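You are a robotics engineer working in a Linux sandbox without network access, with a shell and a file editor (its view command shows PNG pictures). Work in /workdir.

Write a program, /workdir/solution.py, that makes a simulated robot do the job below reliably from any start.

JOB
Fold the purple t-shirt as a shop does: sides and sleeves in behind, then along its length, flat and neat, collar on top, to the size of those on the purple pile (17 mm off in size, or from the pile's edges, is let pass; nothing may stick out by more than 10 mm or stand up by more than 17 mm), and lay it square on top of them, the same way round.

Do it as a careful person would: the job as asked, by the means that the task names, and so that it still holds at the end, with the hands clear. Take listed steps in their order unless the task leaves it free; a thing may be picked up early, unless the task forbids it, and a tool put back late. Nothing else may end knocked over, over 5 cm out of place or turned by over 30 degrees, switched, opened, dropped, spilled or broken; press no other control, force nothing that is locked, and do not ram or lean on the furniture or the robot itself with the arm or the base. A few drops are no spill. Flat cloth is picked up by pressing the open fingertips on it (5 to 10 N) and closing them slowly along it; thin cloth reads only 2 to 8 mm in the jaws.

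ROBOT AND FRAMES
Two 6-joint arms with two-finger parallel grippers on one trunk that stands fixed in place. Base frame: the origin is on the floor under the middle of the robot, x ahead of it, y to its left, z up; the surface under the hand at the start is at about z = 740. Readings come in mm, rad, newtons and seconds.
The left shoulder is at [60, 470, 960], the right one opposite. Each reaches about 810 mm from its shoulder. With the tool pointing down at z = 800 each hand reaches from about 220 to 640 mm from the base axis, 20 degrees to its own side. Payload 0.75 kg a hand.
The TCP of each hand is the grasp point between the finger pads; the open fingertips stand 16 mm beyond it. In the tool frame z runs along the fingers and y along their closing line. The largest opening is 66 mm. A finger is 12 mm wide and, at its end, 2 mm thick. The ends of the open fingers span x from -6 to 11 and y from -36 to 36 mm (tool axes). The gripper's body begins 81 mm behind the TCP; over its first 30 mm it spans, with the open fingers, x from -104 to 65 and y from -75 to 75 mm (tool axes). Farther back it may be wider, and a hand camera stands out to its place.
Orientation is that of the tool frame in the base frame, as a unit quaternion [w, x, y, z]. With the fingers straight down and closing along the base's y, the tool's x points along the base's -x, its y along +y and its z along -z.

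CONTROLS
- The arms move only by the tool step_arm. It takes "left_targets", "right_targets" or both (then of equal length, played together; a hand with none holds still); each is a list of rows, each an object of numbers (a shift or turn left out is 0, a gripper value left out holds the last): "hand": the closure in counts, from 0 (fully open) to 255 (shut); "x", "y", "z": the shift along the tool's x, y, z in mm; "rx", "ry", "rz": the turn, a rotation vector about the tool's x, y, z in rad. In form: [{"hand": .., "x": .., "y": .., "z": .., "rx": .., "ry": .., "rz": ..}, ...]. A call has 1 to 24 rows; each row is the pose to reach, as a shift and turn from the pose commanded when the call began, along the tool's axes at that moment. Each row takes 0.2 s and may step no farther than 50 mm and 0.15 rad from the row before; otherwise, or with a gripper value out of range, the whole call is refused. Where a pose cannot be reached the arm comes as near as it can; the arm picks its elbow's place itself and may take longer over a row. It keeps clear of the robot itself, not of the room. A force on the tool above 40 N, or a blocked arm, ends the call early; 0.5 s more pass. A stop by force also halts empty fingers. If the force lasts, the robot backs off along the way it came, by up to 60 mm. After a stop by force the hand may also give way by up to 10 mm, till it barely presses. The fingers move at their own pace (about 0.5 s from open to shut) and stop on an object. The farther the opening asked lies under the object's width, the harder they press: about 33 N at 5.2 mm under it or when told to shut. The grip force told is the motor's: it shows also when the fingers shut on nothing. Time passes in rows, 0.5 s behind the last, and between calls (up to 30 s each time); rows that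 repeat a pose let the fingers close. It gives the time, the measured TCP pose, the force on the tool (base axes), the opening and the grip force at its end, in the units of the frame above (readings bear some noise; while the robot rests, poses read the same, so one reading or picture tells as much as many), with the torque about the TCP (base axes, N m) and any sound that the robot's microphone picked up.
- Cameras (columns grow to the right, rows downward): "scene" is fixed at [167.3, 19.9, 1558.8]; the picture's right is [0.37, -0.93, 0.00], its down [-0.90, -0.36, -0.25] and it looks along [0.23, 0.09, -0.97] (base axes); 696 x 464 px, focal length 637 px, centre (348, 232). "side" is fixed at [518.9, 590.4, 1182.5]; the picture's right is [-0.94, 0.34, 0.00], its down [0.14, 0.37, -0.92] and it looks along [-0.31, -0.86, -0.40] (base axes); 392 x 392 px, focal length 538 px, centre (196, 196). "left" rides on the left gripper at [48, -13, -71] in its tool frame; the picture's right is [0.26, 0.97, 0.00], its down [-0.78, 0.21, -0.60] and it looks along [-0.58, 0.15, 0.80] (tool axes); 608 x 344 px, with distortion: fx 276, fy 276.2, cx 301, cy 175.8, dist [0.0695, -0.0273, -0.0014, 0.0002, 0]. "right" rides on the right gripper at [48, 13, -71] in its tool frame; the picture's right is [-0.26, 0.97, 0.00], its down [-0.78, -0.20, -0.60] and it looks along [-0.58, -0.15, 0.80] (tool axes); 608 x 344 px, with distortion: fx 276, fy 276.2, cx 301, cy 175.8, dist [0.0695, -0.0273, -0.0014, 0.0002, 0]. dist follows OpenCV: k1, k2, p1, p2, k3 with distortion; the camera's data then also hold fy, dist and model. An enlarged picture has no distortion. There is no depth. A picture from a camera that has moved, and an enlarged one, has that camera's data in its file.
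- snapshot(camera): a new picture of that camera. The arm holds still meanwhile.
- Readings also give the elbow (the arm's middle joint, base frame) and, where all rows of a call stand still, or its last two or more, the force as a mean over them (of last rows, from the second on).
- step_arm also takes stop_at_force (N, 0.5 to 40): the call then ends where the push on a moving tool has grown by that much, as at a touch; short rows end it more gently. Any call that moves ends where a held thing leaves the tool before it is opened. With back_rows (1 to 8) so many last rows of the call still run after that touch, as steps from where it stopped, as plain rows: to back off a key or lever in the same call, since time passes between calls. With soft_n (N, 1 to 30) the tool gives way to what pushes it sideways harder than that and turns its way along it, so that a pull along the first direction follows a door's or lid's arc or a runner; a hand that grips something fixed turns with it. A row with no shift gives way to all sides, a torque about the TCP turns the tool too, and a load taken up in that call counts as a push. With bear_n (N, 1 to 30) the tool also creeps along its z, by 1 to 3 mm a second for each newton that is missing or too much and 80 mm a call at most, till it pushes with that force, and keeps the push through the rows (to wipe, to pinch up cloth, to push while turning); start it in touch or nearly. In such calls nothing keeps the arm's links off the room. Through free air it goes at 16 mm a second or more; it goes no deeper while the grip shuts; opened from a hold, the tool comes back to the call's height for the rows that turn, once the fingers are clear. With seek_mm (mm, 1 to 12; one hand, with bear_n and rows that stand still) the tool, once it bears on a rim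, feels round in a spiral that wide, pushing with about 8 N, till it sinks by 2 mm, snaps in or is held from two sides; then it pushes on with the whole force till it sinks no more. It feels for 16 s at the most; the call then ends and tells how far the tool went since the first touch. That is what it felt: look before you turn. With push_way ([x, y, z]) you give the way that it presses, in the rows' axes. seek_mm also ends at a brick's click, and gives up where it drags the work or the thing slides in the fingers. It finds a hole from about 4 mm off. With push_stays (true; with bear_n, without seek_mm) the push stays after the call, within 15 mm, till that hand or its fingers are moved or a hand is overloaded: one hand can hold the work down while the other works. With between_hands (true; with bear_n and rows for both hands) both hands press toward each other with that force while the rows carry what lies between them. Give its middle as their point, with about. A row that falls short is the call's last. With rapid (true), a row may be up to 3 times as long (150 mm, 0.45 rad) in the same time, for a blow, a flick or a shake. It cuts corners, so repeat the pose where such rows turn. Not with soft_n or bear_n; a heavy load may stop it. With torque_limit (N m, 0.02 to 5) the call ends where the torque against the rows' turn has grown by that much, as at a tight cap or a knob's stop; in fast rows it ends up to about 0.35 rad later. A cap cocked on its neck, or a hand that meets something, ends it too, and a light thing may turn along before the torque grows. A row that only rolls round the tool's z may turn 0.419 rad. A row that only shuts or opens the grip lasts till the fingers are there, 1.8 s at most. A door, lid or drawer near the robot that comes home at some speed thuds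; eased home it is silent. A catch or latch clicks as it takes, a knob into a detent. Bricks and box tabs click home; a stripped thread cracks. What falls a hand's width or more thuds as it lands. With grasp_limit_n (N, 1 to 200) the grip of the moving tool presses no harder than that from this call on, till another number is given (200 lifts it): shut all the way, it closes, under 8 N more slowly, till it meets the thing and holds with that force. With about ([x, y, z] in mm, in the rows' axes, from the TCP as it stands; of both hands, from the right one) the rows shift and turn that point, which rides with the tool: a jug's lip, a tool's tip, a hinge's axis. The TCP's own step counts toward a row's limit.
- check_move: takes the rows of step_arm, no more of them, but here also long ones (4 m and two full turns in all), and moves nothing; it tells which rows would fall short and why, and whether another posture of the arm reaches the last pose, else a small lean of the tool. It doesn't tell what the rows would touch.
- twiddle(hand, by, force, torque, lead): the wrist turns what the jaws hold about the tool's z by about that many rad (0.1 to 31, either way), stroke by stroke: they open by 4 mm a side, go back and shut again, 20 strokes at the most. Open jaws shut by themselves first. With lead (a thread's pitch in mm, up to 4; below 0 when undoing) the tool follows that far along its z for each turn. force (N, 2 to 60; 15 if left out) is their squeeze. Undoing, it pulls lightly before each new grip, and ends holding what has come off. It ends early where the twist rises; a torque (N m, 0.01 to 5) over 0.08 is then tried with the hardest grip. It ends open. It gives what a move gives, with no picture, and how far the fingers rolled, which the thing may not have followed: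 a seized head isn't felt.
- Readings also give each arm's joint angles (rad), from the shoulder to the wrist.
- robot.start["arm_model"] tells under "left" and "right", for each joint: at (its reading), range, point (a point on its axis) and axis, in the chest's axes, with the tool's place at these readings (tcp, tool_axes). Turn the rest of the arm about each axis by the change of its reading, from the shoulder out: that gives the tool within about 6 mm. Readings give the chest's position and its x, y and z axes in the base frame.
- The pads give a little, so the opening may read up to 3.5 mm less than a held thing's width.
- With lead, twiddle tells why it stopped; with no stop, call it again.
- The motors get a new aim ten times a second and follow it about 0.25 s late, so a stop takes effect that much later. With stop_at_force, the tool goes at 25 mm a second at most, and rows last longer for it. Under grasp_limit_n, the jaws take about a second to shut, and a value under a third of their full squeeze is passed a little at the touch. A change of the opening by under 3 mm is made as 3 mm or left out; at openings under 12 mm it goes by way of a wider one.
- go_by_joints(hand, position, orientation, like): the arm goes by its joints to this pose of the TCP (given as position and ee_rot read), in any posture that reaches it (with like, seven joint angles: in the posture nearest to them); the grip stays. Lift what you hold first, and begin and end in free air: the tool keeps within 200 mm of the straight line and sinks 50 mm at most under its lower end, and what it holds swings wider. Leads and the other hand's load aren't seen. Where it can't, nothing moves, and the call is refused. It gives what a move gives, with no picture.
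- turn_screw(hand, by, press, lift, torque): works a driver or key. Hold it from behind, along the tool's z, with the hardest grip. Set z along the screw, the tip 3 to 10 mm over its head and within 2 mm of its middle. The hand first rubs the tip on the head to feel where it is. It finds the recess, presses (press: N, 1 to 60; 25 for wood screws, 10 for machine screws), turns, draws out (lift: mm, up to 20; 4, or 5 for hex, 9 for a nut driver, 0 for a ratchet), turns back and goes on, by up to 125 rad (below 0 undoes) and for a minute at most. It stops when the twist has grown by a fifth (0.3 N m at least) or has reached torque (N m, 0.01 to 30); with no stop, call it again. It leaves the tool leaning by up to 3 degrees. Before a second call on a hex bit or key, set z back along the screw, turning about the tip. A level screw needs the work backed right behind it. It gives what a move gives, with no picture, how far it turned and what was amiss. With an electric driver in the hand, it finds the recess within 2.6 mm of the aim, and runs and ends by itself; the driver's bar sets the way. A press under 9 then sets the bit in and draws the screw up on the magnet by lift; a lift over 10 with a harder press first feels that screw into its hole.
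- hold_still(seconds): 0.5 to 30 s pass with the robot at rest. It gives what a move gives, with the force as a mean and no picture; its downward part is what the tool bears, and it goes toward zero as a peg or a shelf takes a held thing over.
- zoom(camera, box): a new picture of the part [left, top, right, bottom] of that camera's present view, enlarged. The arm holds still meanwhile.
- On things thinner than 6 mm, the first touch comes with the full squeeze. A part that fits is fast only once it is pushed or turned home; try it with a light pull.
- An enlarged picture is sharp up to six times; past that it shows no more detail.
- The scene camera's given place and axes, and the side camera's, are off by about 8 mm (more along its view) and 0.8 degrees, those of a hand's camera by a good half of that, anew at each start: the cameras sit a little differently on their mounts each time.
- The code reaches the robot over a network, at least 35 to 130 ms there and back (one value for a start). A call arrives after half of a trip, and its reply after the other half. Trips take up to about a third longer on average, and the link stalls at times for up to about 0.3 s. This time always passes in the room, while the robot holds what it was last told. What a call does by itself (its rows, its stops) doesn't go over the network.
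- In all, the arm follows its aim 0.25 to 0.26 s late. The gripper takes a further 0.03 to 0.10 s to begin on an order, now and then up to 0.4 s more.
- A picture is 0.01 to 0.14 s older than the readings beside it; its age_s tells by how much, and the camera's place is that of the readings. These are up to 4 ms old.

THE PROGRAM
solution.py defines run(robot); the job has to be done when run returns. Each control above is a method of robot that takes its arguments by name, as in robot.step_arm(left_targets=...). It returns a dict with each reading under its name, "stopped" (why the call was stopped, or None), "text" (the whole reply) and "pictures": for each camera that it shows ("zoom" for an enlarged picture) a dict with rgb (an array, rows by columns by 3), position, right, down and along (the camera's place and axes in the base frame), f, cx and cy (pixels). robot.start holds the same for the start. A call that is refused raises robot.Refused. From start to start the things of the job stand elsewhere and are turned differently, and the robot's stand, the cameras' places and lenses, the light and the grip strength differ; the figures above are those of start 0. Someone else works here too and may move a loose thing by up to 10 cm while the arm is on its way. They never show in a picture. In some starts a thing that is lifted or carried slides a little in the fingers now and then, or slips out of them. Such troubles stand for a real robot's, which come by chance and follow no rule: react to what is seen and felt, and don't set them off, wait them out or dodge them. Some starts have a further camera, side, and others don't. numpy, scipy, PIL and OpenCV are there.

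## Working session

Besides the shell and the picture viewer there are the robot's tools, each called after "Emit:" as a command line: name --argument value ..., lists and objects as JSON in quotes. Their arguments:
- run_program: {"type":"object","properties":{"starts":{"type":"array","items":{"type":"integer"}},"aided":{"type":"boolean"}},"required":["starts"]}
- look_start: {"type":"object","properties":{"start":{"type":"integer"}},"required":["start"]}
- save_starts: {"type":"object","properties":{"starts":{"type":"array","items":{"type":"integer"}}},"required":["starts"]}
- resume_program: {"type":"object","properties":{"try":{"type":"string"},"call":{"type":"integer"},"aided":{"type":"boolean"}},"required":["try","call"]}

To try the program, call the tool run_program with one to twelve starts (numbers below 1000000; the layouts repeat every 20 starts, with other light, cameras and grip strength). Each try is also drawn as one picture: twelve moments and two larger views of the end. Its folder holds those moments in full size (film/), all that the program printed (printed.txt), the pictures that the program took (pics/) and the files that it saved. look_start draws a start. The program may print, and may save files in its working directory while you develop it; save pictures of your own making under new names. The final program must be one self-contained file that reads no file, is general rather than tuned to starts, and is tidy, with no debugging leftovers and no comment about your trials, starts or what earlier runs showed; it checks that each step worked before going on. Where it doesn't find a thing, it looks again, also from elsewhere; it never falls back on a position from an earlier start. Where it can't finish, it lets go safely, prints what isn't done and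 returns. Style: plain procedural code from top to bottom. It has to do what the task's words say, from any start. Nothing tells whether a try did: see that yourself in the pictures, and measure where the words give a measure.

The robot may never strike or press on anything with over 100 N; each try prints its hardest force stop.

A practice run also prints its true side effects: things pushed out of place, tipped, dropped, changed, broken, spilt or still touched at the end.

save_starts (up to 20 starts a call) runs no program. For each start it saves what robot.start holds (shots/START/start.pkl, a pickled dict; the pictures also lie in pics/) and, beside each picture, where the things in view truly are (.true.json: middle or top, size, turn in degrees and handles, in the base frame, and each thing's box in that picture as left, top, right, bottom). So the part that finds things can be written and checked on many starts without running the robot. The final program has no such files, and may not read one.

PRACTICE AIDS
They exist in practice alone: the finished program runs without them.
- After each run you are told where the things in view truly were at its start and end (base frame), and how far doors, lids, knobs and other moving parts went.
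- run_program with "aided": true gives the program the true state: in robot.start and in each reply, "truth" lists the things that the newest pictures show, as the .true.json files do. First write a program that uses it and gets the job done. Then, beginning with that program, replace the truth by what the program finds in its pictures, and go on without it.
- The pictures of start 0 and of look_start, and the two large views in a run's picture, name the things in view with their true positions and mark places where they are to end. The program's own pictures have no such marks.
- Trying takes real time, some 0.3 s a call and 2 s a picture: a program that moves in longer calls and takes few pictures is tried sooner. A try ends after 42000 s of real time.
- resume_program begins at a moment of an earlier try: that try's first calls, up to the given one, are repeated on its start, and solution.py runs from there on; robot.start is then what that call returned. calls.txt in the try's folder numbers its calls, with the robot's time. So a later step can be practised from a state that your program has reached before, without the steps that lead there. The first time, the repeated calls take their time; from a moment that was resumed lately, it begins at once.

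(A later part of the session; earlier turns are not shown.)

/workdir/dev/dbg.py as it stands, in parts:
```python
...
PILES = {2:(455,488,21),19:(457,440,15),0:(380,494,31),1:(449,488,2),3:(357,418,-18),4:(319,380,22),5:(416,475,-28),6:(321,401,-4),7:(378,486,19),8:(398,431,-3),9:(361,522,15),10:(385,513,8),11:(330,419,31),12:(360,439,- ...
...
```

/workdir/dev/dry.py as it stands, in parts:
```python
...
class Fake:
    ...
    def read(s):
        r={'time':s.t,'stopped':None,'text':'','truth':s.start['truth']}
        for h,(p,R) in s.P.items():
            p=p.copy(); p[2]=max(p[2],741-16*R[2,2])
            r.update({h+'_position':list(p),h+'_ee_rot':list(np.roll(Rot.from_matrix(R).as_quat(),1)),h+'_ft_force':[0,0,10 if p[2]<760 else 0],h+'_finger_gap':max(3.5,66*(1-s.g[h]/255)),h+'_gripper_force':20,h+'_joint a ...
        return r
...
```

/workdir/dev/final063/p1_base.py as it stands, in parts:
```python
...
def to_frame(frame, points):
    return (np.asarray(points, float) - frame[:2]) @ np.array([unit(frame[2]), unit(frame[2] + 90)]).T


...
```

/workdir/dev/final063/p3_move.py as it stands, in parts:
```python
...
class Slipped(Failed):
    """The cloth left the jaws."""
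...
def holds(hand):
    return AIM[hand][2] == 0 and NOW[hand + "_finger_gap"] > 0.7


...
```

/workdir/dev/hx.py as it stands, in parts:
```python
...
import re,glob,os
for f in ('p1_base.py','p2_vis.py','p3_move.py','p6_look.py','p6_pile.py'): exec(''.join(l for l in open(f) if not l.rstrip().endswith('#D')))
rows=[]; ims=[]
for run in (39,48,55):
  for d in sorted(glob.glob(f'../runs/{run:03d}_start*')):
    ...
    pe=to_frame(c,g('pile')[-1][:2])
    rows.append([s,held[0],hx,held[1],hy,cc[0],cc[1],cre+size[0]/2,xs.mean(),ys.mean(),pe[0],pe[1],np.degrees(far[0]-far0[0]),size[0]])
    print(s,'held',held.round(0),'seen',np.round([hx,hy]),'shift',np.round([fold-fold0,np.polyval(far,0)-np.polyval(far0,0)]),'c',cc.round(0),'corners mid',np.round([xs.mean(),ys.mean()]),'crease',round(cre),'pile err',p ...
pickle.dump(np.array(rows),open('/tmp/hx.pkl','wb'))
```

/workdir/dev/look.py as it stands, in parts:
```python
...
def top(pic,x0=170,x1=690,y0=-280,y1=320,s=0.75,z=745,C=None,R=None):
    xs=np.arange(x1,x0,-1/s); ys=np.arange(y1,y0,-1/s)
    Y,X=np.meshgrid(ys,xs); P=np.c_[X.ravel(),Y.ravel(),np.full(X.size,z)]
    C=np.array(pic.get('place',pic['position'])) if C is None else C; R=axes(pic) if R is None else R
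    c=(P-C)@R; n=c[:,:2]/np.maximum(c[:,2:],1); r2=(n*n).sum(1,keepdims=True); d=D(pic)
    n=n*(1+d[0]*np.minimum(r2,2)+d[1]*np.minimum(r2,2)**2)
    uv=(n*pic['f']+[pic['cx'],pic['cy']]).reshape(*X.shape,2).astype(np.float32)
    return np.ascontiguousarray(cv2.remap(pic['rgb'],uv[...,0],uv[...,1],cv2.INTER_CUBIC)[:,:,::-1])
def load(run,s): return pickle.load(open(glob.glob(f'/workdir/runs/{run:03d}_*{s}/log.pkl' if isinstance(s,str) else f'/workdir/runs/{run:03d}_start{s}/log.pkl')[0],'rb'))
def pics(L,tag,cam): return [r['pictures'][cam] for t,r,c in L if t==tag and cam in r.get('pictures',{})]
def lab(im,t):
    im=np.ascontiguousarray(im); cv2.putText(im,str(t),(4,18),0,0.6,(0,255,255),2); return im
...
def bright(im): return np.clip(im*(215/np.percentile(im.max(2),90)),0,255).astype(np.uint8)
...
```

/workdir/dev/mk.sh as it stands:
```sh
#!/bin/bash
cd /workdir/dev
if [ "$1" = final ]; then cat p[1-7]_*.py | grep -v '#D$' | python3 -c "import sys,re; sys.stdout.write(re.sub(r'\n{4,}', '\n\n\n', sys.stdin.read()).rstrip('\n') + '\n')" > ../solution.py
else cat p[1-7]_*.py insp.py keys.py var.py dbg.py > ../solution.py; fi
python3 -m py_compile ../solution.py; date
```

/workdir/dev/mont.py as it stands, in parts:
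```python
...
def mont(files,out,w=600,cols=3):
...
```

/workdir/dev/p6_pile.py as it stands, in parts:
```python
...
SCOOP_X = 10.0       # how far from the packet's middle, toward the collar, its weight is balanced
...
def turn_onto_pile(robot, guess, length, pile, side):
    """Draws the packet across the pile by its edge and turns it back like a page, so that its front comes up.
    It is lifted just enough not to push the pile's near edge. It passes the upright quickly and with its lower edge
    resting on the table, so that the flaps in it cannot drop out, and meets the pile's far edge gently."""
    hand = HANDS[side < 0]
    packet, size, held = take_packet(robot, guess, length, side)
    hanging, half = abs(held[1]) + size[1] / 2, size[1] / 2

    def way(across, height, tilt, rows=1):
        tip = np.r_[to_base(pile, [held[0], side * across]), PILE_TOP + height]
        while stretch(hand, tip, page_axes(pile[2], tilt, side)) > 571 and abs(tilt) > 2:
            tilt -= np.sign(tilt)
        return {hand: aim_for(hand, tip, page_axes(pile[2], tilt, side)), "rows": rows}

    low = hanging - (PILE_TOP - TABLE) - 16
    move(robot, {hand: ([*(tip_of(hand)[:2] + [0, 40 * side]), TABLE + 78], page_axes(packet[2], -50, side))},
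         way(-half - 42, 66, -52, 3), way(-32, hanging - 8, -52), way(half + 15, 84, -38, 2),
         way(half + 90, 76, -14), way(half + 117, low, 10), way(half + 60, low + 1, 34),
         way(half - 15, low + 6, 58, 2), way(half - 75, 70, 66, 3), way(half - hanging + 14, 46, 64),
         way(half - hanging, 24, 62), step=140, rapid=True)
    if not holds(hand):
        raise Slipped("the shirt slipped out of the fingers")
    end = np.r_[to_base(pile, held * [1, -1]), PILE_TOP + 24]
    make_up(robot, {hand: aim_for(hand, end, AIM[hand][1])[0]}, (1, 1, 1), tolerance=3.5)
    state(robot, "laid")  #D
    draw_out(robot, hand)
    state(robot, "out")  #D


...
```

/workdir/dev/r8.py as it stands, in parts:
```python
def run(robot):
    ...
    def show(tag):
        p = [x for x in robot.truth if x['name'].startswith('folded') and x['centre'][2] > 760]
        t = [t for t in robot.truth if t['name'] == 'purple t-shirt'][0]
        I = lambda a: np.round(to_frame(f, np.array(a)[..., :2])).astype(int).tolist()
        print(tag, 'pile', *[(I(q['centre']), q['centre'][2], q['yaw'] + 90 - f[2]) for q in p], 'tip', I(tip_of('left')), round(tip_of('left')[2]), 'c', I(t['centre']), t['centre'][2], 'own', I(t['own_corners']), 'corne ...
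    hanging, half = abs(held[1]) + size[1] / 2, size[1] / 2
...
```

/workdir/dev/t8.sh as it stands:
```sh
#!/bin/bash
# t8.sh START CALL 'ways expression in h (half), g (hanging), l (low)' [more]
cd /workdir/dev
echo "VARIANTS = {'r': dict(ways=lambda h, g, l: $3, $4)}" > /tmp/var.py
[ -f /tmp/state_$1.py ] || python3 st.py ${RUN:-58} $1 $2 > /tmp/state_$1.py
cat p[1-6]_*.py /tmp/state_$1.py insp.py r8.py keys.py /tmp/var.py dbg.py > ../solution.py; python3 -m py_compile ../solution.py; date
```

View /workdir/pics/m.png

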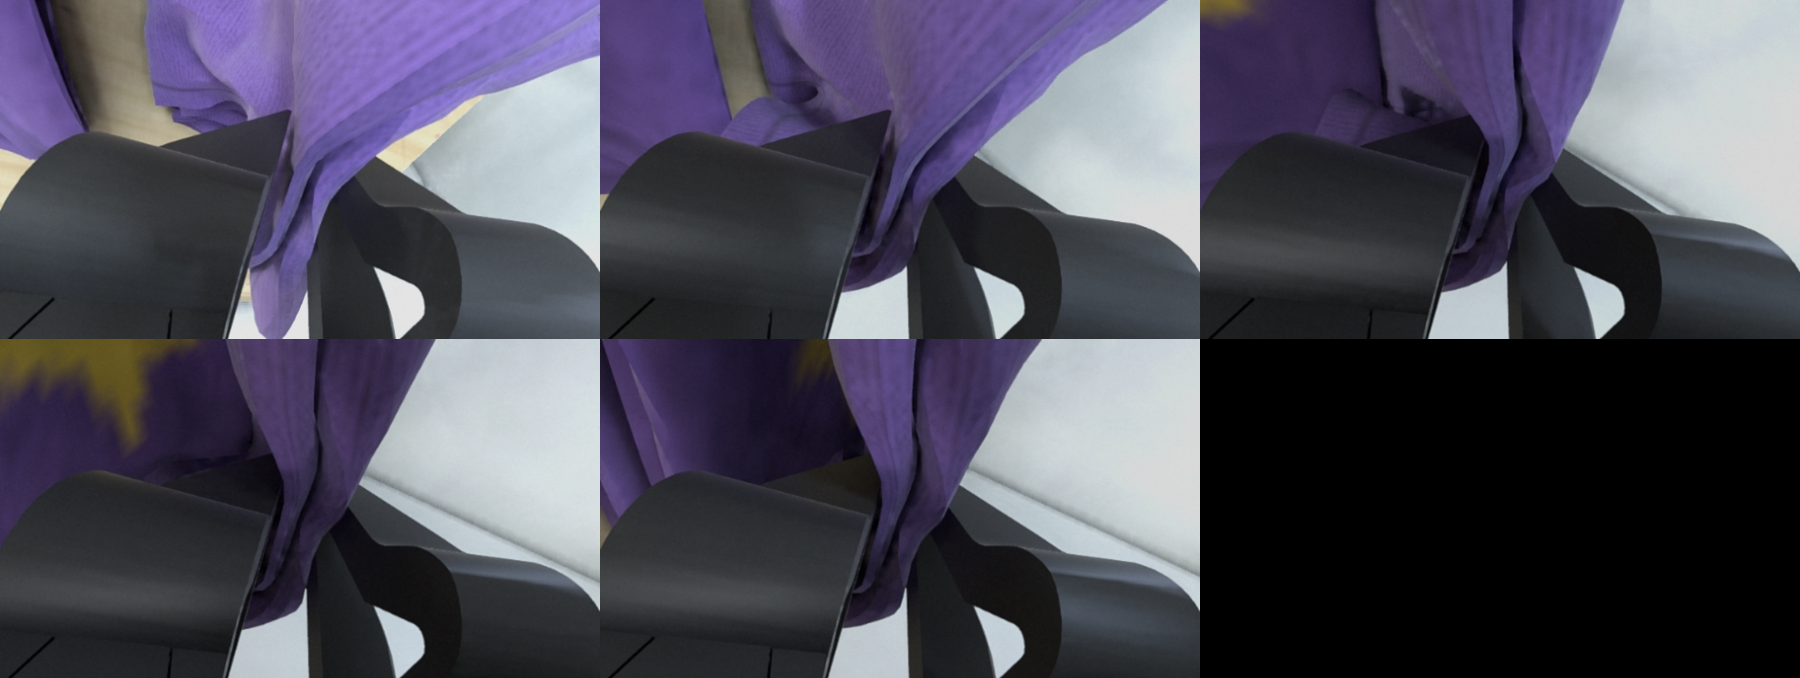

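```bash
cd /workdir/dev; python3 - <<'EOF'
from look import *
exec(open('p1_base.py').read())
f=np.array([463,511,11.])
L=load(60,418)
for tag,r,c in L:
    for t in r.get('truth',[]):
        if t['name']=='purple t-shirt' and tag in('v','after'):
            I=lambda a:np.round(np.c_[to_frame(f,np.array(a).reshape(-1,3)[:,:2]),np.array(a).reshape(-1,3)[:,2]]).astype(int).tolist()
            print(tag,'neck',I(t['neck']),'corners',I(t['corners']),'own',I(t['own_corners']))
print(t.keys())
EOF
ls ../runs/063_start521/film ../runs/060_start418/film; sed -n '96,110p' ../runs/063_start521/calls.txt
```

```text
v neck [[88, 207, 781]] corners [[-86, 260, 864], [-132, 160, 742], [72, 135, 750], [104, 215, 829]] own [[60, 186, 752], [55, 198, 813], [25, 190, 762], [16, 202, 849]]
v neck [[65, 130, 776]] corners [[104, 162, 750], [-130, 162, 770], [-127, 146, 750], [72, 82, 870]] own [[62, 165, 761], [46, 120, 814], [27, 159, 775], [23, 139, 862]]
v neck [[65, 87, 784]] corners [[93, 143, 756], [-118, 118, 752], [-109, 23, 862], [69, 13, 851]] own [[71, 124, 777], [44, 70, 815], [29, 114, 791], [23, 71, 868]]
v neck [[78, 57, 784]] corners [[93, 122, 761], [-119, 106, 756], [-108, -28, 843], [76, -43, 823]] own [[78, 99, 784], [53, 21, 798], [35, 82, 795], [27, 10, 848]]
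v neck [[81, 19, 785]] corners [[86, 106, 788], [-118, 79, 792], [-104, -81, 819], [83, -86, 800]] own [[81, 63, 787], [64, -21, 789], [39, 38, 789], [31, -42, 824]]
after neck [[80, 14, 784]] corners [[87, 101, 789], [-117, 79, 791], [-105, -91, 794], [88, -91, 788]] own [[82, 59, 787], [66, -23, 788], [39, 35, 789], [31, -51, 808]]
dict_keys(['name', 'centre', 'size', 'yaw', 'tilt', 'foot_top_z'])
../runs/060_start418/film:
00_148s.png
01_148s.png
02_148s.png
03_148s.png
04_148s.png
05_148s.png
06_156s.png
07_156s.png
08_156s.png
09_156s.png
10_162s.png
11_162s.png

../runs/063_start521/film:
00_0s.png
01_9s.png
02_31s.png
03_45s.png
04_61s.png
05_74s.png
06_84s.png
07_102s.png
08_119s.png
09_142s.png
10_174s.png
11_198s.png
96 131.3 s step_arm
97 133.3 s step_arm
98 133.4 s snapshot
99 136.8 s step_arm
100 138.2 s step_arm
101 142.4 s step_arm
102 144.3 s step_arm
103 147.1 s step_arm
104 147.2 s snapshot
105 151.4 s step_arm
106 152.8 s step_arm
107 155.2 s step_arm
108 158.1 s step_arm
109 159.8 s step_arm
110 161.0 s step_arm
```

View /workdir/runs/060_start418/film.png

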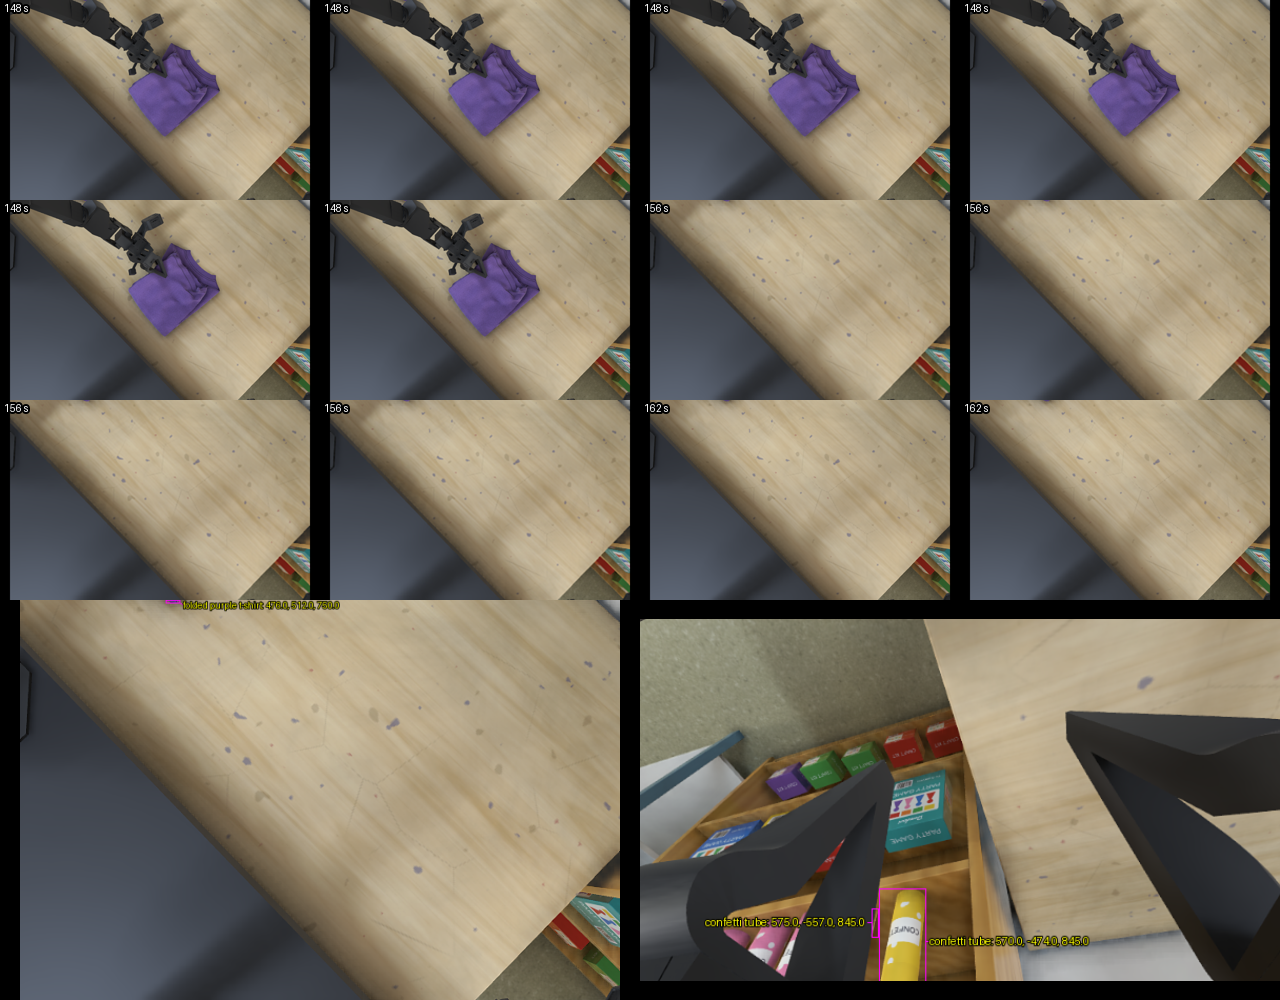

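```bash
cd /workdir/dev; sed -i "s/'own', I(t\['own_corners'\]), 'corners'/'neck', I(t['neck']), 'own', I(t['own_corners']), 'corners'/; /pile = np.r_\[to_base(pile, \[-3, -2/d" r8.py; ./t8.sh 418 119 '[(h+90,76,-14),(h+117,l,10),(h+60,l+6,34),(h-15,l+26,58,1),(h-75,88,66,2)]'
```

```text
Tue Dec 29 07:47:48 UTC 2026
```

Emit:
resume_program --try "058_start418" --call 119 --aided true

```text
start 418: the program ran to its end; ended at 160 s after 8 calls; force stops 0; side effects: none; picture: runs/064_start418/film.png
truly, at the start (base frame, mm): purple t-shirt middle [431.0, 20.0, 742.0], its own corners (two of the hem, then the upper outer ends) [[200.0, -147.0, 742.0], [200.0, 186.0, 742.0], [546.0, 272.0, 743.0], [546.0, -232.0, 743.0]], the middle of its top edge [634.0, 20.0, 742.0], 100% lying open; folded purple t-shirt middle [463.0, 511.0, 771.0], turned -79.0 degrees; folded purple t-shirt middle [476.0, 512.0, 750.0], turned -81.0 degrees
truly, at the end (base frame, mm): purple t-shirt middle [454.0, 504.0, 794.0], its own corners (two of the hem, then the upper outer ends) [[532.0, 589.0, 788.0], [536.0, 501.0, 789.0], [494.0, 550.0, 787.0], [506.0, 467.0, 808.0]], the middle of its top edge [555.0, 544.0, 784.0], 28% lying open; folded purple t-shirt middle [476.0, 512.0, 750.0], turned -81.0 degrees; confetti tube middle [570.0, -474.0, 845.0], turned -95.0 degrees; confetti tube middle [575.0, -557.0, 845.0], turned -88.0 degrees
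turn took 3.799999999999983
laid pile ([0, 0], 771.0, np.float64(0.0)) tip [20, -60] 800 c [-10, -4] 796.0 neck [93, 14] own [[81, 63], [70, -23], [38, 32], [36, -51]] corners [[87, 104], [-118, 75], [-99, -88], [94, -93]] top 833.0
out pile ([0, -1], 771.0, np.float64(1.0)) tip [3, -135] 867 c [-10, -5] 794.0 neck [97, 15] own [[83, 63], [70, -24], [38, 32], [34, -51]] corners [[86, 105], [-118, 74], [-101, -95], [94, -95]] top 818.0
end pile tip [-40, -11] 1033 c [-10, -5] 794.0 neck [97, 15] own [[83, 63], [70, -24], [38, 32], [34, -51]] corners [[86, 105], [-118, 74], [-101, -95], [94, -95]] top 818.0
```

```bash
cd /workdir/dev; ./t8.sh 418 119 '[(h+90,76,-14),(h+117,l,10),(h+60,l+12,34),(h-15,l+38,58,2),(h-75,98,66,3)]'
```

```text
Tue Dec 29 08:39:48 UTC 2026
```

Emit:
resume_program --try "058_start418" --call 119 --aided true

```text
start 418: the program ran to its end; ended at 160 s after 8 calls; force stops 0; side effects: none; picture: runs/065_start418/film.png
truly, at the start (base frame, mm): purple t-shirt middle [431.0, 20.0, 742.0], its own corners (two of the hem, then the upper outer ends) [[200.0, -147.0, 742.0], [200.0, 186.0, 742.0], [546.0, 272.0, 743.0], [546.0, -232.0, 743.0]], the middle of its top edge [634.0, 20.0, 742.0], 100% lying open; folded purple t-shirt middle [463.0, 511.0, 771.0], turned -79.0 degrees; folded purple t-shirt middle [476.0, 512.0, 750.0], turned -81.0 degrees
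truly, at the end (base frame, mm): purple t-shirt middle [456.0, 509.0, 795.0], its own corners (two of the hem, then the upper outer ends) [[533.0, 632.0, 780.0], [541.0, 501.0, 791.0], [501.0, 554.0, 787.0], [506.0, 469.0, 808.0]], the middle of its top edge [544.0, 542.0, 784.0], 28% lying open; folded purple t-shirt middle [463.0, 511.0, 771.0], turned -79.0 degrees; folded purple t-shirt middle [476.0, 512.0, 750.0], turned -81.0 degrees; confetti tube middle [570.0, -474.0, 845.0], turned -95.0 degrees; confetti tube middle [575.0, -557.0, 845.0], turned -88.0 degrees
turn took 4.299999999999983
laid pile tip [19, -58] 802 c [-6, -1] 796.0 neck [85, 15] own [[92, 105], [74, -24], [45, 34], [36, -49]] corners [[85, 114], [-108, 82], [-98, -85], [94, -88]] top 828.0
out pile tip [-4, -136] 865 c [-7, -1] 795.0 neck [85, 15] own [[92, 105], [75, -25], [46, 35], [34, -49]] corners [[85, 114], [-108, 83], [-101, -88], [92, -89]] top 820.0
end pile ([0, 0], 771.0, np.float64(0.0)) tip [-40, -12] 1033 c [-7, -1] 795.0 neck [85, 15] own [[92, 105], [75, -25], [46, 35], [34, -49]] corners [[85, 114], [-108, 83], [-101, -88], [92, -89]] top 820.0
```

```bash
cd /workdir/dev; ./t8.sh 418 119 '[(h+90,76,-14),(h+117,l,10),(h+60,l+6,34),(h-15,l+26,58,1),(h-75,88,66,1)]'
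```

```text
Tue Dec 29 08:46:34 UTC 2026
```

Emit:
resume_program --try "058_start418" --call 119 --aided true

```text
start 418: the program ran to its end; ended at 160 s after 8 calls; force stops 0; side effects: none; picture: runs/066_start418/film.png
truly, at the start (base frame, mm): purple t-shirt middle [431.0, 20.0, 742.0], its own corners (two of the hem, then the upper outer ends) [[200.0, -147.0, 742.0], [200.0, 186.0, 742.0], [546.0, 272.0, 743.0], [546.0, -232.0, 743.0]], the middle of its top edge [634.0, 20.0, 742.0], 100% lying open; folded purple t-shirt middle [463.0, 511.0, 771.0], turned -79.0 degrees; folded purple t-shirt middle [476.0, 512.0, 750.0], turned -81.0 degrees
truly, at the end (base frame, mm): purple t-shirt middle [454.0, 503.0, 795.0], its own corners (two of the hem, then the upper outer ends) [[532.0, 585.0, 787.0], [537.0, 499.0, 789.0], [497.0, 551.0, 789.0], [506.0, 467.0, 809.0]], the middle of its top edge [549.0, 542.0, 785.0], 28% lying open; folded purple t-shirt middle [464.0, 511.0, 771.0], turned -78.0 degrees; folded purple t-shirt middle [477.0, 512.0, 750.0], turned -81.0 degrees; confetti tube middle [570.0, -474.0, 845.0], turned -95.0 degrees; confetti tube middle [575.0, -557.0, 845.0], turned -88.0 degrees
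turn took 3.6999999999999886
laid pile tip [19, -60] 801 c [-11, -4] 796.0 neck [88, 14] own [[82, 58], [70, -25], [41, 32], [35, -51]] corners [[86, 102], [-118, 75], [-100, -86], [92, -91]] top 834.0
out pile tip [1, -133] 867 c [-10, -6] 795.0 neck [90, 14] own [[82, 59], [70, -26], [41, 33], [34, -51]] corners [[86, 103], [-118, 75], [-101, -95], [93, -92]] top 820.0
end pile ([1, 0], 771.0, np.float64(1.0)) tip [-40, -11] 1033 c [-10, -6] 795.0 neck [90, 14] own [[82, 59], [70, -26], [41, 33], [34, -51]] corners [[86, 103], [-118, 75], [-101, -95], [93, -92]] top 820.0
```

```bash
cd /workdir/dev; python3 - <<'EOF'
from look import *
exec(open('p1_base.py').read())
ims=[]; c=np.array([463,511,11.])
for run in (59,60,61,64,65,66):
    L=load(run,418); im=bright(top(pics(L,'after','left')[-1],c[0]-190,c[0]+190,c[1]-190,c[1]+190,1.2,797))
    M=cv2.getRotationMatrix2D((228,228),-c[2],1); ims.append(lab(cv2.warpAffine(im,M,(456,456))[43:413,43:413],run))
mont(ims,'../pics/m.png',370,3)
EOF
```

```text
(no output)
```

View /workdir/pics/m.png

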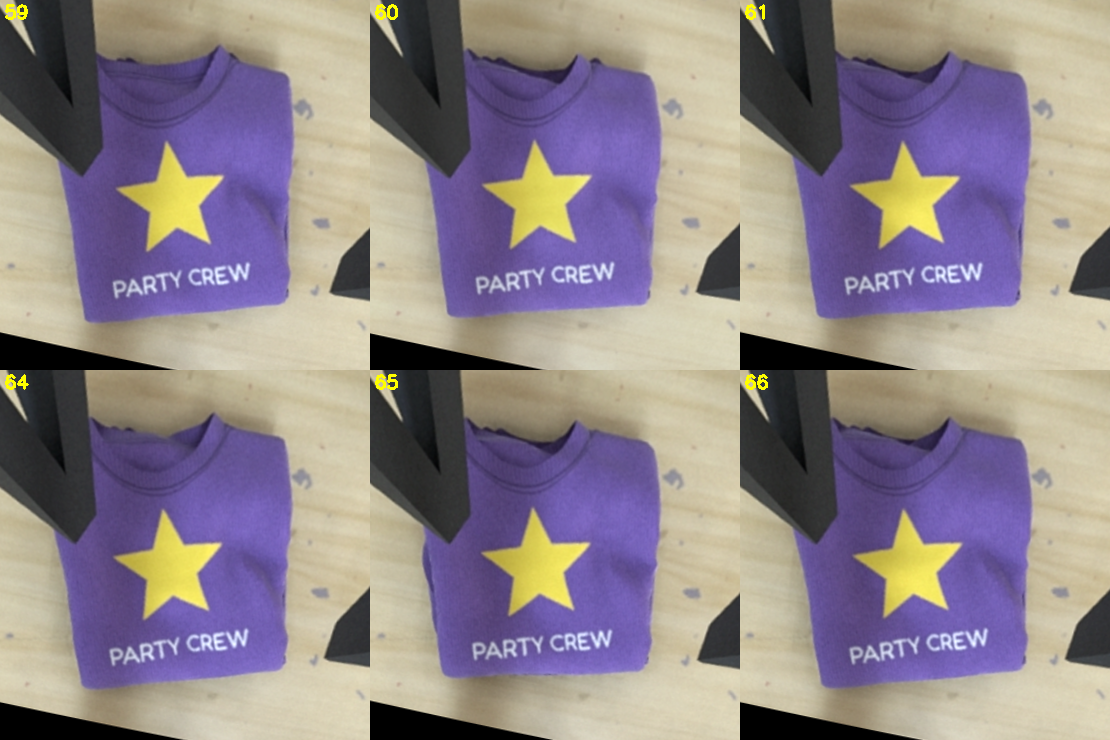

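```bash
cd /workdir/dev; ls ../runs/063_start523/pics/*.png | xargs -n1 basename | tr '\n' ' '; python3 - <<'EOF'
import glob,cv2,numpy as np
ims=[]
fs=sorted(glob.glob('/workdir/runs/063_start523/pics/*_scene.png'))
for f in fs[-9:-1]:
    im=cv2.imread(f)[60:464,150:640].copy(); cv2.putText(im,f[-13:],(5,25),0,0.8,(0,255,255),2); ims.append(im)
cv2.imwrite('/workdir/pics/m.png',np.vstack([np.hstack(ims[:4]),np.hstack(ims[4:])]))
EOF
```

```text
000_left.png 000_right.png 000_scene.png 000_side.png 002_scene.png 003_scene.png 004_left.png 005_right.png 007_left.png 008_right.png 010_left.png 011_right.png 012_left.png 013_right.png 016_scene.png 018_left.png 020_left.png 022_left.png 025_left.png 027_left.png 029_left.png 032_scene.png 038_scene.png 040_left.png 041_right.png 043_left.png 044_right.png 052_scene.png 057_scene.png 058_scene.png 064_scene.png 066_right.png 067_left.png 074_scene.png 079_scene.png 080_scene.png 082_left.png 083_right.png 085_left.png 086_right.png 095_scene.png 104_scene.png 114_left.png 116_scene.png 119_scene.png 127_scene.png 163_left.png 165_scene.png 
```

View /workdir/pics/m.png

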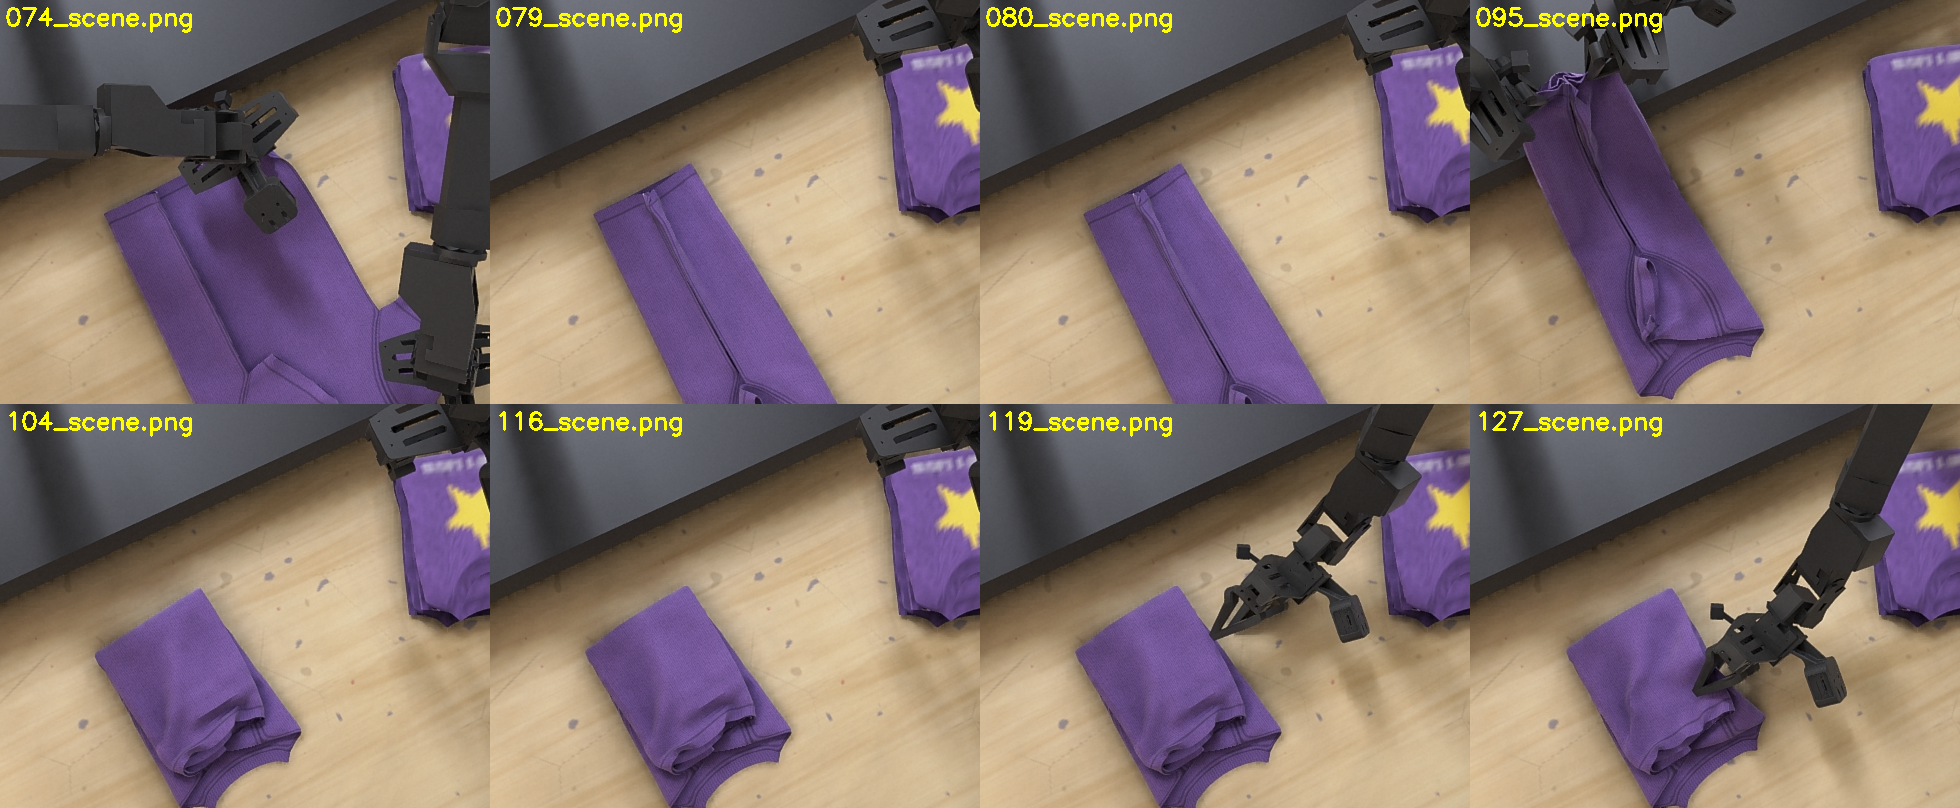

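```bash
cd /workdir/dev; sed -e 's/for run in (39,48,55)/for run in (39,48,55,58)/' -e "s/    rows.append(\[s,/    p1=[t for x in L for t in x[1].get('truth',[]) if t['name'].startswith('folded') and t['centre'][2]>760][0]; c=np.r_[p1['centre'][:2],p1['yaw']+90]; C=to_frame(c,np.array(t['corners'])[:,:2]); m=C.mean(0); C=C[np.argsort(np.arctan2(C[:,1]-m[1],C[:,0]-m[0]))]; rot=[bearing(C[1]-C[0]),bearing(C[2]-C[3]),bearing(C[3]-C[0])-90,bearing(C[2]-C[1])-90]; X.append([run,s,hx,c[2],g('pile')[-1][2],packet[2],*rot,*m,size[0],to_frame(c,t['neck'][:2])[1],(fold+h[0]*0)])\n    rows.append([s,/" -e 's/^rows=\[\];/rows=[]; X=[];/' -e "s/    print(s,'held'/    0 and print(s,'held'/" hx.py > hy.py; echo "pickle.dump(np.array(X),open('/tmp/hy.pkl','wb'))" >> hy.py; python3 hy.py; python3 - <<'EOF'
import pickle,numpy as np
np.set_printoptions(precision=2,suppress=True,linewidth=150)
X=pickle.load(open('/tmp/hy.pkl','rb'))
X=X[(np.abs(X[:,11])<20)]
run,s,hx,yaw,myaw,pyaw=X[:,:6].T; side=X[:,6:8].mean(1); end=X[:,8:10].mean(1); Ln=X[:,12]
for r in X: print(r[[0,1,2,3,4,5]].round(1), r[6:8].mean().round(1), r[8:10].mean().round(1))
for name,y in (('sides',side),('ends',end),('all',(side+end)/2)):
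    for cols in (['hx'],['hx','err'],['hx','err','yaw'],['hx','err','yaw','Ln']):
        D=dict(hx=hx-10,err=myaw-yaw,yaw=yaw-pyaw,Ln=Ln-238); A=np.c_[np.ones(len(y)),*[D[c] for c in cols]]
        co,*_=np.linalg.lstsq(A,y,rcond=None); res=y-A@co; se=np.sqrt(np.diag(np.linalg.inv(A.T@A)))*res.std()
        print(name,cols,co,'se',se,'sd',y.std().round(2),'->',res.std().round(2))
EOF
```

```text
[ 39.  200.   12.5  31.   31.2   0.4] -2.7 -2.7
[ 39.  202.   15.5  21.   24.6  -8.4] -1.5 -2.5
[ 39.  203.   14.3 -18.  -16.2  -6.5] -0.9 -3.2
[ 39.  204.    9.6  22.   22.3   1.9] 0.4 0.2
[ 39.  206.   12.7  -4.   -3.3  -0.3] -4.1 -8.2
[ 39.  207.    4.9  19.   20.4   1.2] 4.0 2.3
[ 39.  209.   12.2  15.   16.3  -2.2] -0.7 -2.0
[ 39.  211.   17.2  31.   33.7   0.9] -4.2 -6.1
[ 39.  213.    9.3  -8.   -8.5   0.2] 0.9 -1.3
[ 39.  215.    9.8  10.   12.3   1.5] -2.6 -3.5
[ 39.  217.    7.9  -5.   -4.3   2.4] 2.0 0.3
[ 48.  202.   15.3  21.   24.9  -7. ] -3.9 -5.5
[ 48.  203.   14.7 -18.  -16.4  -3.6] -3.1 -3.4
[ 48.  206.    9.6  -4.   -3.3   3.2] 3.2 1.2
[ 48.  208.    7.6  -3.   -1.9  -1. ] 2.6 0.4
[ 48.  217.   12.2  -5.   -4.5  -3.1] -1.0 -3.3
[ 48.  221.    9.6   2.    4.   -3.4] -0.5 -0.4
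[ 48.  225.   11.4 -28.  -28.4  -2.9] -4.7 -4.0
[ 48.  230.    8.7   8.    9.9  -3.2] -4.4 -4.2
[ 48.  232.   10.6 -17.  -17.2  -1.5] 2.1 0.2
[ 48.  234.    3.5  18.   18.3   2.7] 3.3 -0.1
[ 48.  236.   12.   18.   19.9   2.2] 4.3 2.1
[ 48.  238.    7.8  11.   12.4   1. ] 3.4 1.4
[ 55.  403.   17.2 -18.  -16.   -2.3] -5.2 -5.8
[ 55.  406.   10.   -4.   -2.9  -0.2] 1.8 0.8
[ 55.  409.   10.5  15.   16.5  -0.8] -0.8 -3.7
[ 55.  412.    7.5 -17.  -16.8   1.6] 0.6 1.3
[ 55.  413.    8.4  -8.   -8.5   1.2] 0.2 -2.0
[ 55.  414.   11.1  18.   18.5   3.9] 1.4 1.8
[ 55.  415.    1.1  10.   11.7  -0.2] -1.1 -2.5
[ 55.  416.   13.8  18.   18.9  -1.1] 1.5 1.0
[ 55.  418.    8.3  11.   12.   -0.3] 2.6 2.3
[ 55.  419.   14.7  15.   17.4  -1.8] 0.2 -1.7
[ 58.  303.   18.  -18.  -17.3  -2.1] -6.2 -7.6
[ 58.  309.    8.4  15.   16.4  -0.9] 2.4 2.0
[ 58.  402.   13.   21.   24.   -6.2] -2.2 -2.8
[ 58.  413.    5.9  -8.   -8.2   0.5] 2.1 0.4
[ 58.  415.    2.5  10.   11.9  -0.5] 2.5 1.5
[ 58.  417.    9.3  -5.   -4.1   2.3] -0.2 -0.2
[ 58.  418.    7.9  11.   12.4  -0.1] 3.8 4.5
[ 58.  419.   14.6  15.   17.2   1.7] -0.3 -0.5
[ 58.  421.   10.2   2.    4.4  -0. ] -1.7 -2.8
[ 58.  424.    8.3  22.   22.4   0.8] 1.6 2.6
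[ 58.  425.    8.8 -28.  -27.8  -1. ] -4.3 -5.2
[ 58.  427.   13.1  19.   21.2  -1.3] 0.3 -0.5
sides ['hx'] [ 0.01 -0.42] se [0.34 0.09] sd 2.76 -> 2.26
sides ['hx', 'err'] [ 0.06 -0.42 -0.05] se [0.54 0.1  0.35] sd 2.76 -> 2.25
sides ['hx', 'err', 'yaw'] [ 0.38 -0.38 -0.57  0.06] se [0.53 0.09 0.4  0.02] sd 2.76 -> 2.13
sides ['hx', 'err', 'yaw', 'Ln'] [ 0.07 -0.39 -0.31  0.05 -0.06] se [0.62 0.09 0.48 0.03 0.06] sd 2.76 -> 2.11
ends ['hx'] [-1.13 -0.42] se [0.36 0.1 ] sd 2.89 -> 2.42
ends ['hx', 'err'] [-1.08 -0.42 -0.04] se [0.58 0.1  0.38] sd 2.89 -> 2.42
ends ['hx', 'err', 'yaw'] [-0.73 -0.38 -0.62  0.06] se [0.57 0.1  0.43 0.03] sd 2.89 -> 2.28
ends ['hx', 'err', 'yaw', 'Ln'] [-0.66 -0.37 -0.67  0.07  0.01] se [0.67 0.1  0.52 0.03 0.06] sd 2.89 -> 2.28
all ['hx'] [-0.56 -0.42] se [0.34 0.09] sd 2.77 -> 2.27
all ['hx', 'err'] [-0.51 -0.42 -0.04] se [0.55 0.1  0.35] sd 2.77 -> 2.27
all ['hx', 'err', 'yaw'] [-0.17 -0.38 -0.59  0.06] se [0.53 0.09 0.4  0.02] sd 2.77 -> 2.13
all ['hx', 'err', 'yaw', 'Ln'] [-0.29 -0.38 -0.49  0.06 -0.02] se [0.63 0.09 0.48 0.03 0.06] sd 2.77 -> 2.13
```

```bash
cd /workdir/dev; ./t8.sh 418 119 '[(h+90,76,-20),(h+117,l,-6),(h+60,l+1,4),(h-15,l+6,24,2),(h-75,70,46,3)]'
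```

```text
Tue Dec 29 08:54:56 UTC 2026
```

Emit:
resume_program --try "058_start418" --call 119 --aided true

```text
start 418: the program ran to its end; ended at 160 s after 8 calls; force stops 0; side effects: none; picture: runs/067_start418/film.png
truly, at the start (base frame, mm): purple t-shirt middle [431.0, 20.0, 742.0], its own corners (two of the hem, then the upper outer ends) [[200.0, -147.0, 742.0], [200.0, 186.0, 742.0], [546.0, 272.0, 743.0], [546.0, -232.0, 743.0]], the middle of its top edge [634.0, 20.0, 742.0], 100% lying open; folded purple t-shirt middle [463.0, 511.0, 771.0], turned -79.0 degrees; folded purple t-shirt middle [476.0, 512.0, 750.0], turned -81.0 degrees
truly, at the end (base frame, mm): purple t-shirt middle [453.0, 506.0, 795.0], its own corners (two of the hem, then the upper outer ends) [[529.0, 575.0, 787.0], [540.0, 501.0, 790.0], [497.0, 553.0, 788.0], [505.0, 470.0, 803.0]], the middle of its top edge [559.0, 548.0, 783.0], 28% lying open; confetti tube middle [570.0, -474.0, 845.0], turned -95.0 degrees; confetti tube middle [575.0, -557.0, 845.0], turned -88.0 degrees
turn took 4.099999999999994
laid pile tip [19, -58] 801 c [-10, -3] 798.0 neck [100, 17] own [[77, 49], [75, -25], [41, 33], [36, -50]] corners [[84, 105], [-117, 74], [-91, -84], [95, -93]] top 844.0
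out pile tip [-4, -135] 865 c [-11, -3] 795.0 neck [101, 18] own [[77, 50], [74, -25], [41, 35], [33, -48]] corners [[85, 107], [-117, 79], [-103, -90], [94, -94]] top 823.0
end pile tip [-40, -13] 1034 c [-11, -3] 795.0 neck [101, 18] own [[77, 50], [74, -25], [41, 35], [33, -48]] corners [[85, 107], [-117, 79], [-103, -90], [94, -94]] top 823.0
```

```bash
cd /workdir/dev; ./t8.sh 418 119 '[(h+90,76,-20),(h+117,l,-6),(h+60,l+3,4),(h-15,l+16,24,1),(h-75,79,46,2)]'
```

```text
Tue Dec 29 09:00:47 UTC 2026
```

Emit:
resume_program --try "058_start418" --call 119 --aided true

```text
start 418: the program ran to its end; ended at 160 s after 8 calls; force stops 0; side effects: none; picture: runs/068_start418/film.png
truly, at the start (base frame, mm): purple t-shirt middle [431.0, 20.0, 742.0], its own corners (two of the hem, then the upper outer ends) [[200.0, -147.0, 742.0], [200.0, 186.0, 742.0], [546.0, 272.0, 743.0], [546.0, -232.0, 743.0]], the middle of its top edge [634.0, 20.0, 742.0], 100% lying open; folded purple t-shirt middle [463.0, 511.0, 771.0], turned -79.0 degrees; folded purple t-shirt middle [476.0, 512.0, 750.0], turned -81.0 degrees
truly, at the end (base frame, mm): purple t-shirt middle [453.0, 503.0, 794.0], its own corners (two of the hem, then the upper outer ends) [[528.0, 578.0, 787.0], [539.0, 500.0, 789.0], [496.0, 551.0, 788.0], [507.0, 468.0, 804.0]], the middle of its top edge [557.0, 548.0, 783.0], 29% lying open; folded purple t-shirt middle [477.0, 512.0, 750.0], turned -81.0 degrees; confetti tube middle [570.0, -474.0, 845.0], turned -95.0 degrees; confetti tube middle [575.0, -557.0, 845.0], turned -88.0 degrees
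turn took 3.6999999999999886
laid pile tip [20, -58] 801 c [-12, -4] 797.0 neck [99, 18] own [[77, 53], [71, -24], [39, 33], [36, -49]] corners [[82, 108], [-122, 72], [-97, -81], [94, -93]] top 844.0
out pile tip [3, -133] 868 c [-11, -6] 794.0 neck [99, 18] own [[77, 53], [73, -25], [40, 33], [35, -51]] corners [[82, 108], [-122, 72], [-100, -98], [97, -93]] top 822.0
end pile tip [-39, -12] 1033 c [-11, -6] 794.0 neck [99, 18] own [[77, 53], [73, -25], [40, 33], [35, -51]] corners [[82, 108], [-122, 72], [-100, -98], [97, -93]] top 822.0
```

```bash
cd /workdir/dev; cat > vr.py <<'EOF'
from look import *
import sys
exec(open('p1_base.py').read())
exec([l for l in open('dbg.py') if l.startswith('PILES')][0])
s=int(sys.argv[1]); ims=[]; c=np.array(PILES[s%20],float)
for run in map(int,sys.argv[2].split(',')):
    L=load(run,s); im=bright(top(pics(L,'after','left')[-1],c[0]-190,c[0]+190,c[1]-190,c[1]+190,1.2,797))
    M=cv2.getRotationMatrix2D((228,228),-c[2],1); ims.append(lab(cv2.warpAffine(im,M,(456,456))[43:413,43:413],run))
mont(ims,'../pics/m.png',370,min(4,len(ims)))
EOF
python3 vr.py 418 61,67,68
```

```text
(no output)
```

View /workdir/pics/m.png

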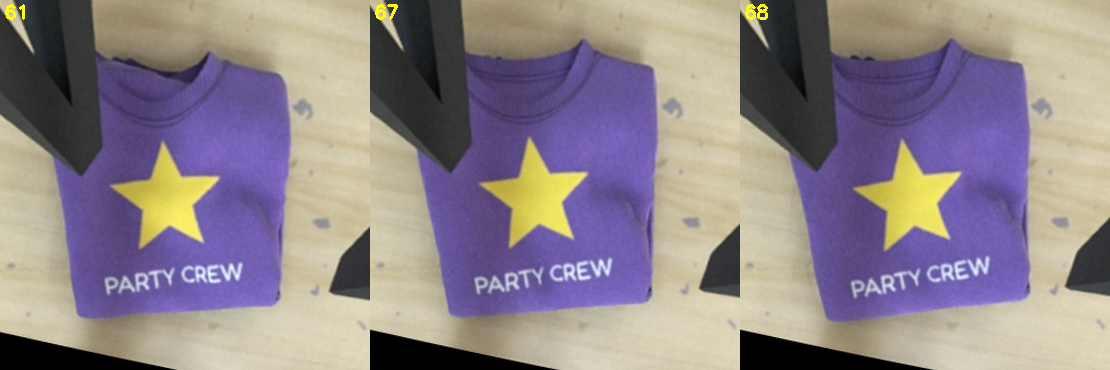

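```bash
cd /workdir/dev; python3 - <<'EOF'
s=open('p6_pile.py').read()
old=s[s.index("         way(half + 90, 76, -14), way(half + 117"):s.index("    if not holds(hand):\n        raise Slipped(\"the shirt slipped")]
new='''         way(half + 90, 76, -20), way(half + 117, low, -5), way(half + 60, low + 1, 6),
         way(half - 15, low + 6, 26, 2), way(half - 75, 70, 48, 3), way(half - hanging + 14, 46, 64),
         way(half - hanging, 24, 62), step=140, rapid=True)
'''
s=s.replace(old,new)
s=s.replace('''and meets the pile's far edge gently."""''','''and meets the pile's far edge gently.
    The fingers lean no more than the packet does, so that the collar does not flop under it."""''')
s=s.replace('''    hanging, half = abs(held[1]) + size[1] / 2, size[1] / 2
''','''    hanging, half = abs(held[1]) + size[1] / 2, size[1] / 2
    pile = pile + [0, 0, 0.4 * side * (held[0] - SCOOP_X)]   # held off its balance, the packet hangs askew
''')
open('p6_pile.py','w').write(s)
EOF
./mk.sh; for n in 5 11 17; do CL=3 timeout 500 python3 dry2.py $n 2>&1 | tail -6; done
```

```text
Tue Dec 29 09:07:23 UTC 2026
start 5
  call 37 run>with_retries>fold_side left to [604. -30. 764.] err 0 jmargin 0.03 wrist 582 q6 0.39 clear 36
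  call 38 run>with_retries>fold_side>let_go left to [593. -32. 844.] err 0 jmargin 0.04 wrist 583 q6 0.41 clear 42
  call 39 run>with_retries>fold_side>withdraw left to [280. 310. 950.] err 0 jmargin 0.35 wrist 543 q6 0.22 clear 116
Not done: laying it square on the pile (the shirt does not lie neatly on the pile).
 time 191 calls 102
start 11
  call 37 run>with_retries>fold_side left to [604. -30. 764.] err 0 jmargin 0.03 wrist 582 q6 0.39 clear 36
  call 38 run>with_retries>fold_side>let_go left to [593. -32. 844.] err 0 jmargin 0.04 wrist 583 q6 0.41 clear 42
  call 39 run>with_retries>fold_side>withdraw left to [280. 310. 950.] err 0 jmargin 0.35 wrist 543 q6 0.22 clear 116
Not done: laying it square on the pile (the shirt does not lie neatly on the pile).
 time 187 calls 102
start 17
  call 37 run>with_retries>fold_side left to [604. -30. 764.] err 0 jmargin 0.03 wrist 582 q6 0.39 clear 36
  call 38 run>with_retries>fold_side>let_go left to [593. -32. 844.] err 0 jmargin 0.04 wrist 583 q6 0.41 clear 42
  call 39 run>with_retries>fold_side>withdraw left to [280. 310. 950.] err 0 jmargin 0.35 wrist 543 q6 0.22 clear 116
Not done: laying it square on the pile (the shirt does not lie neatly on the pile).
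 time 189 calls 102
```

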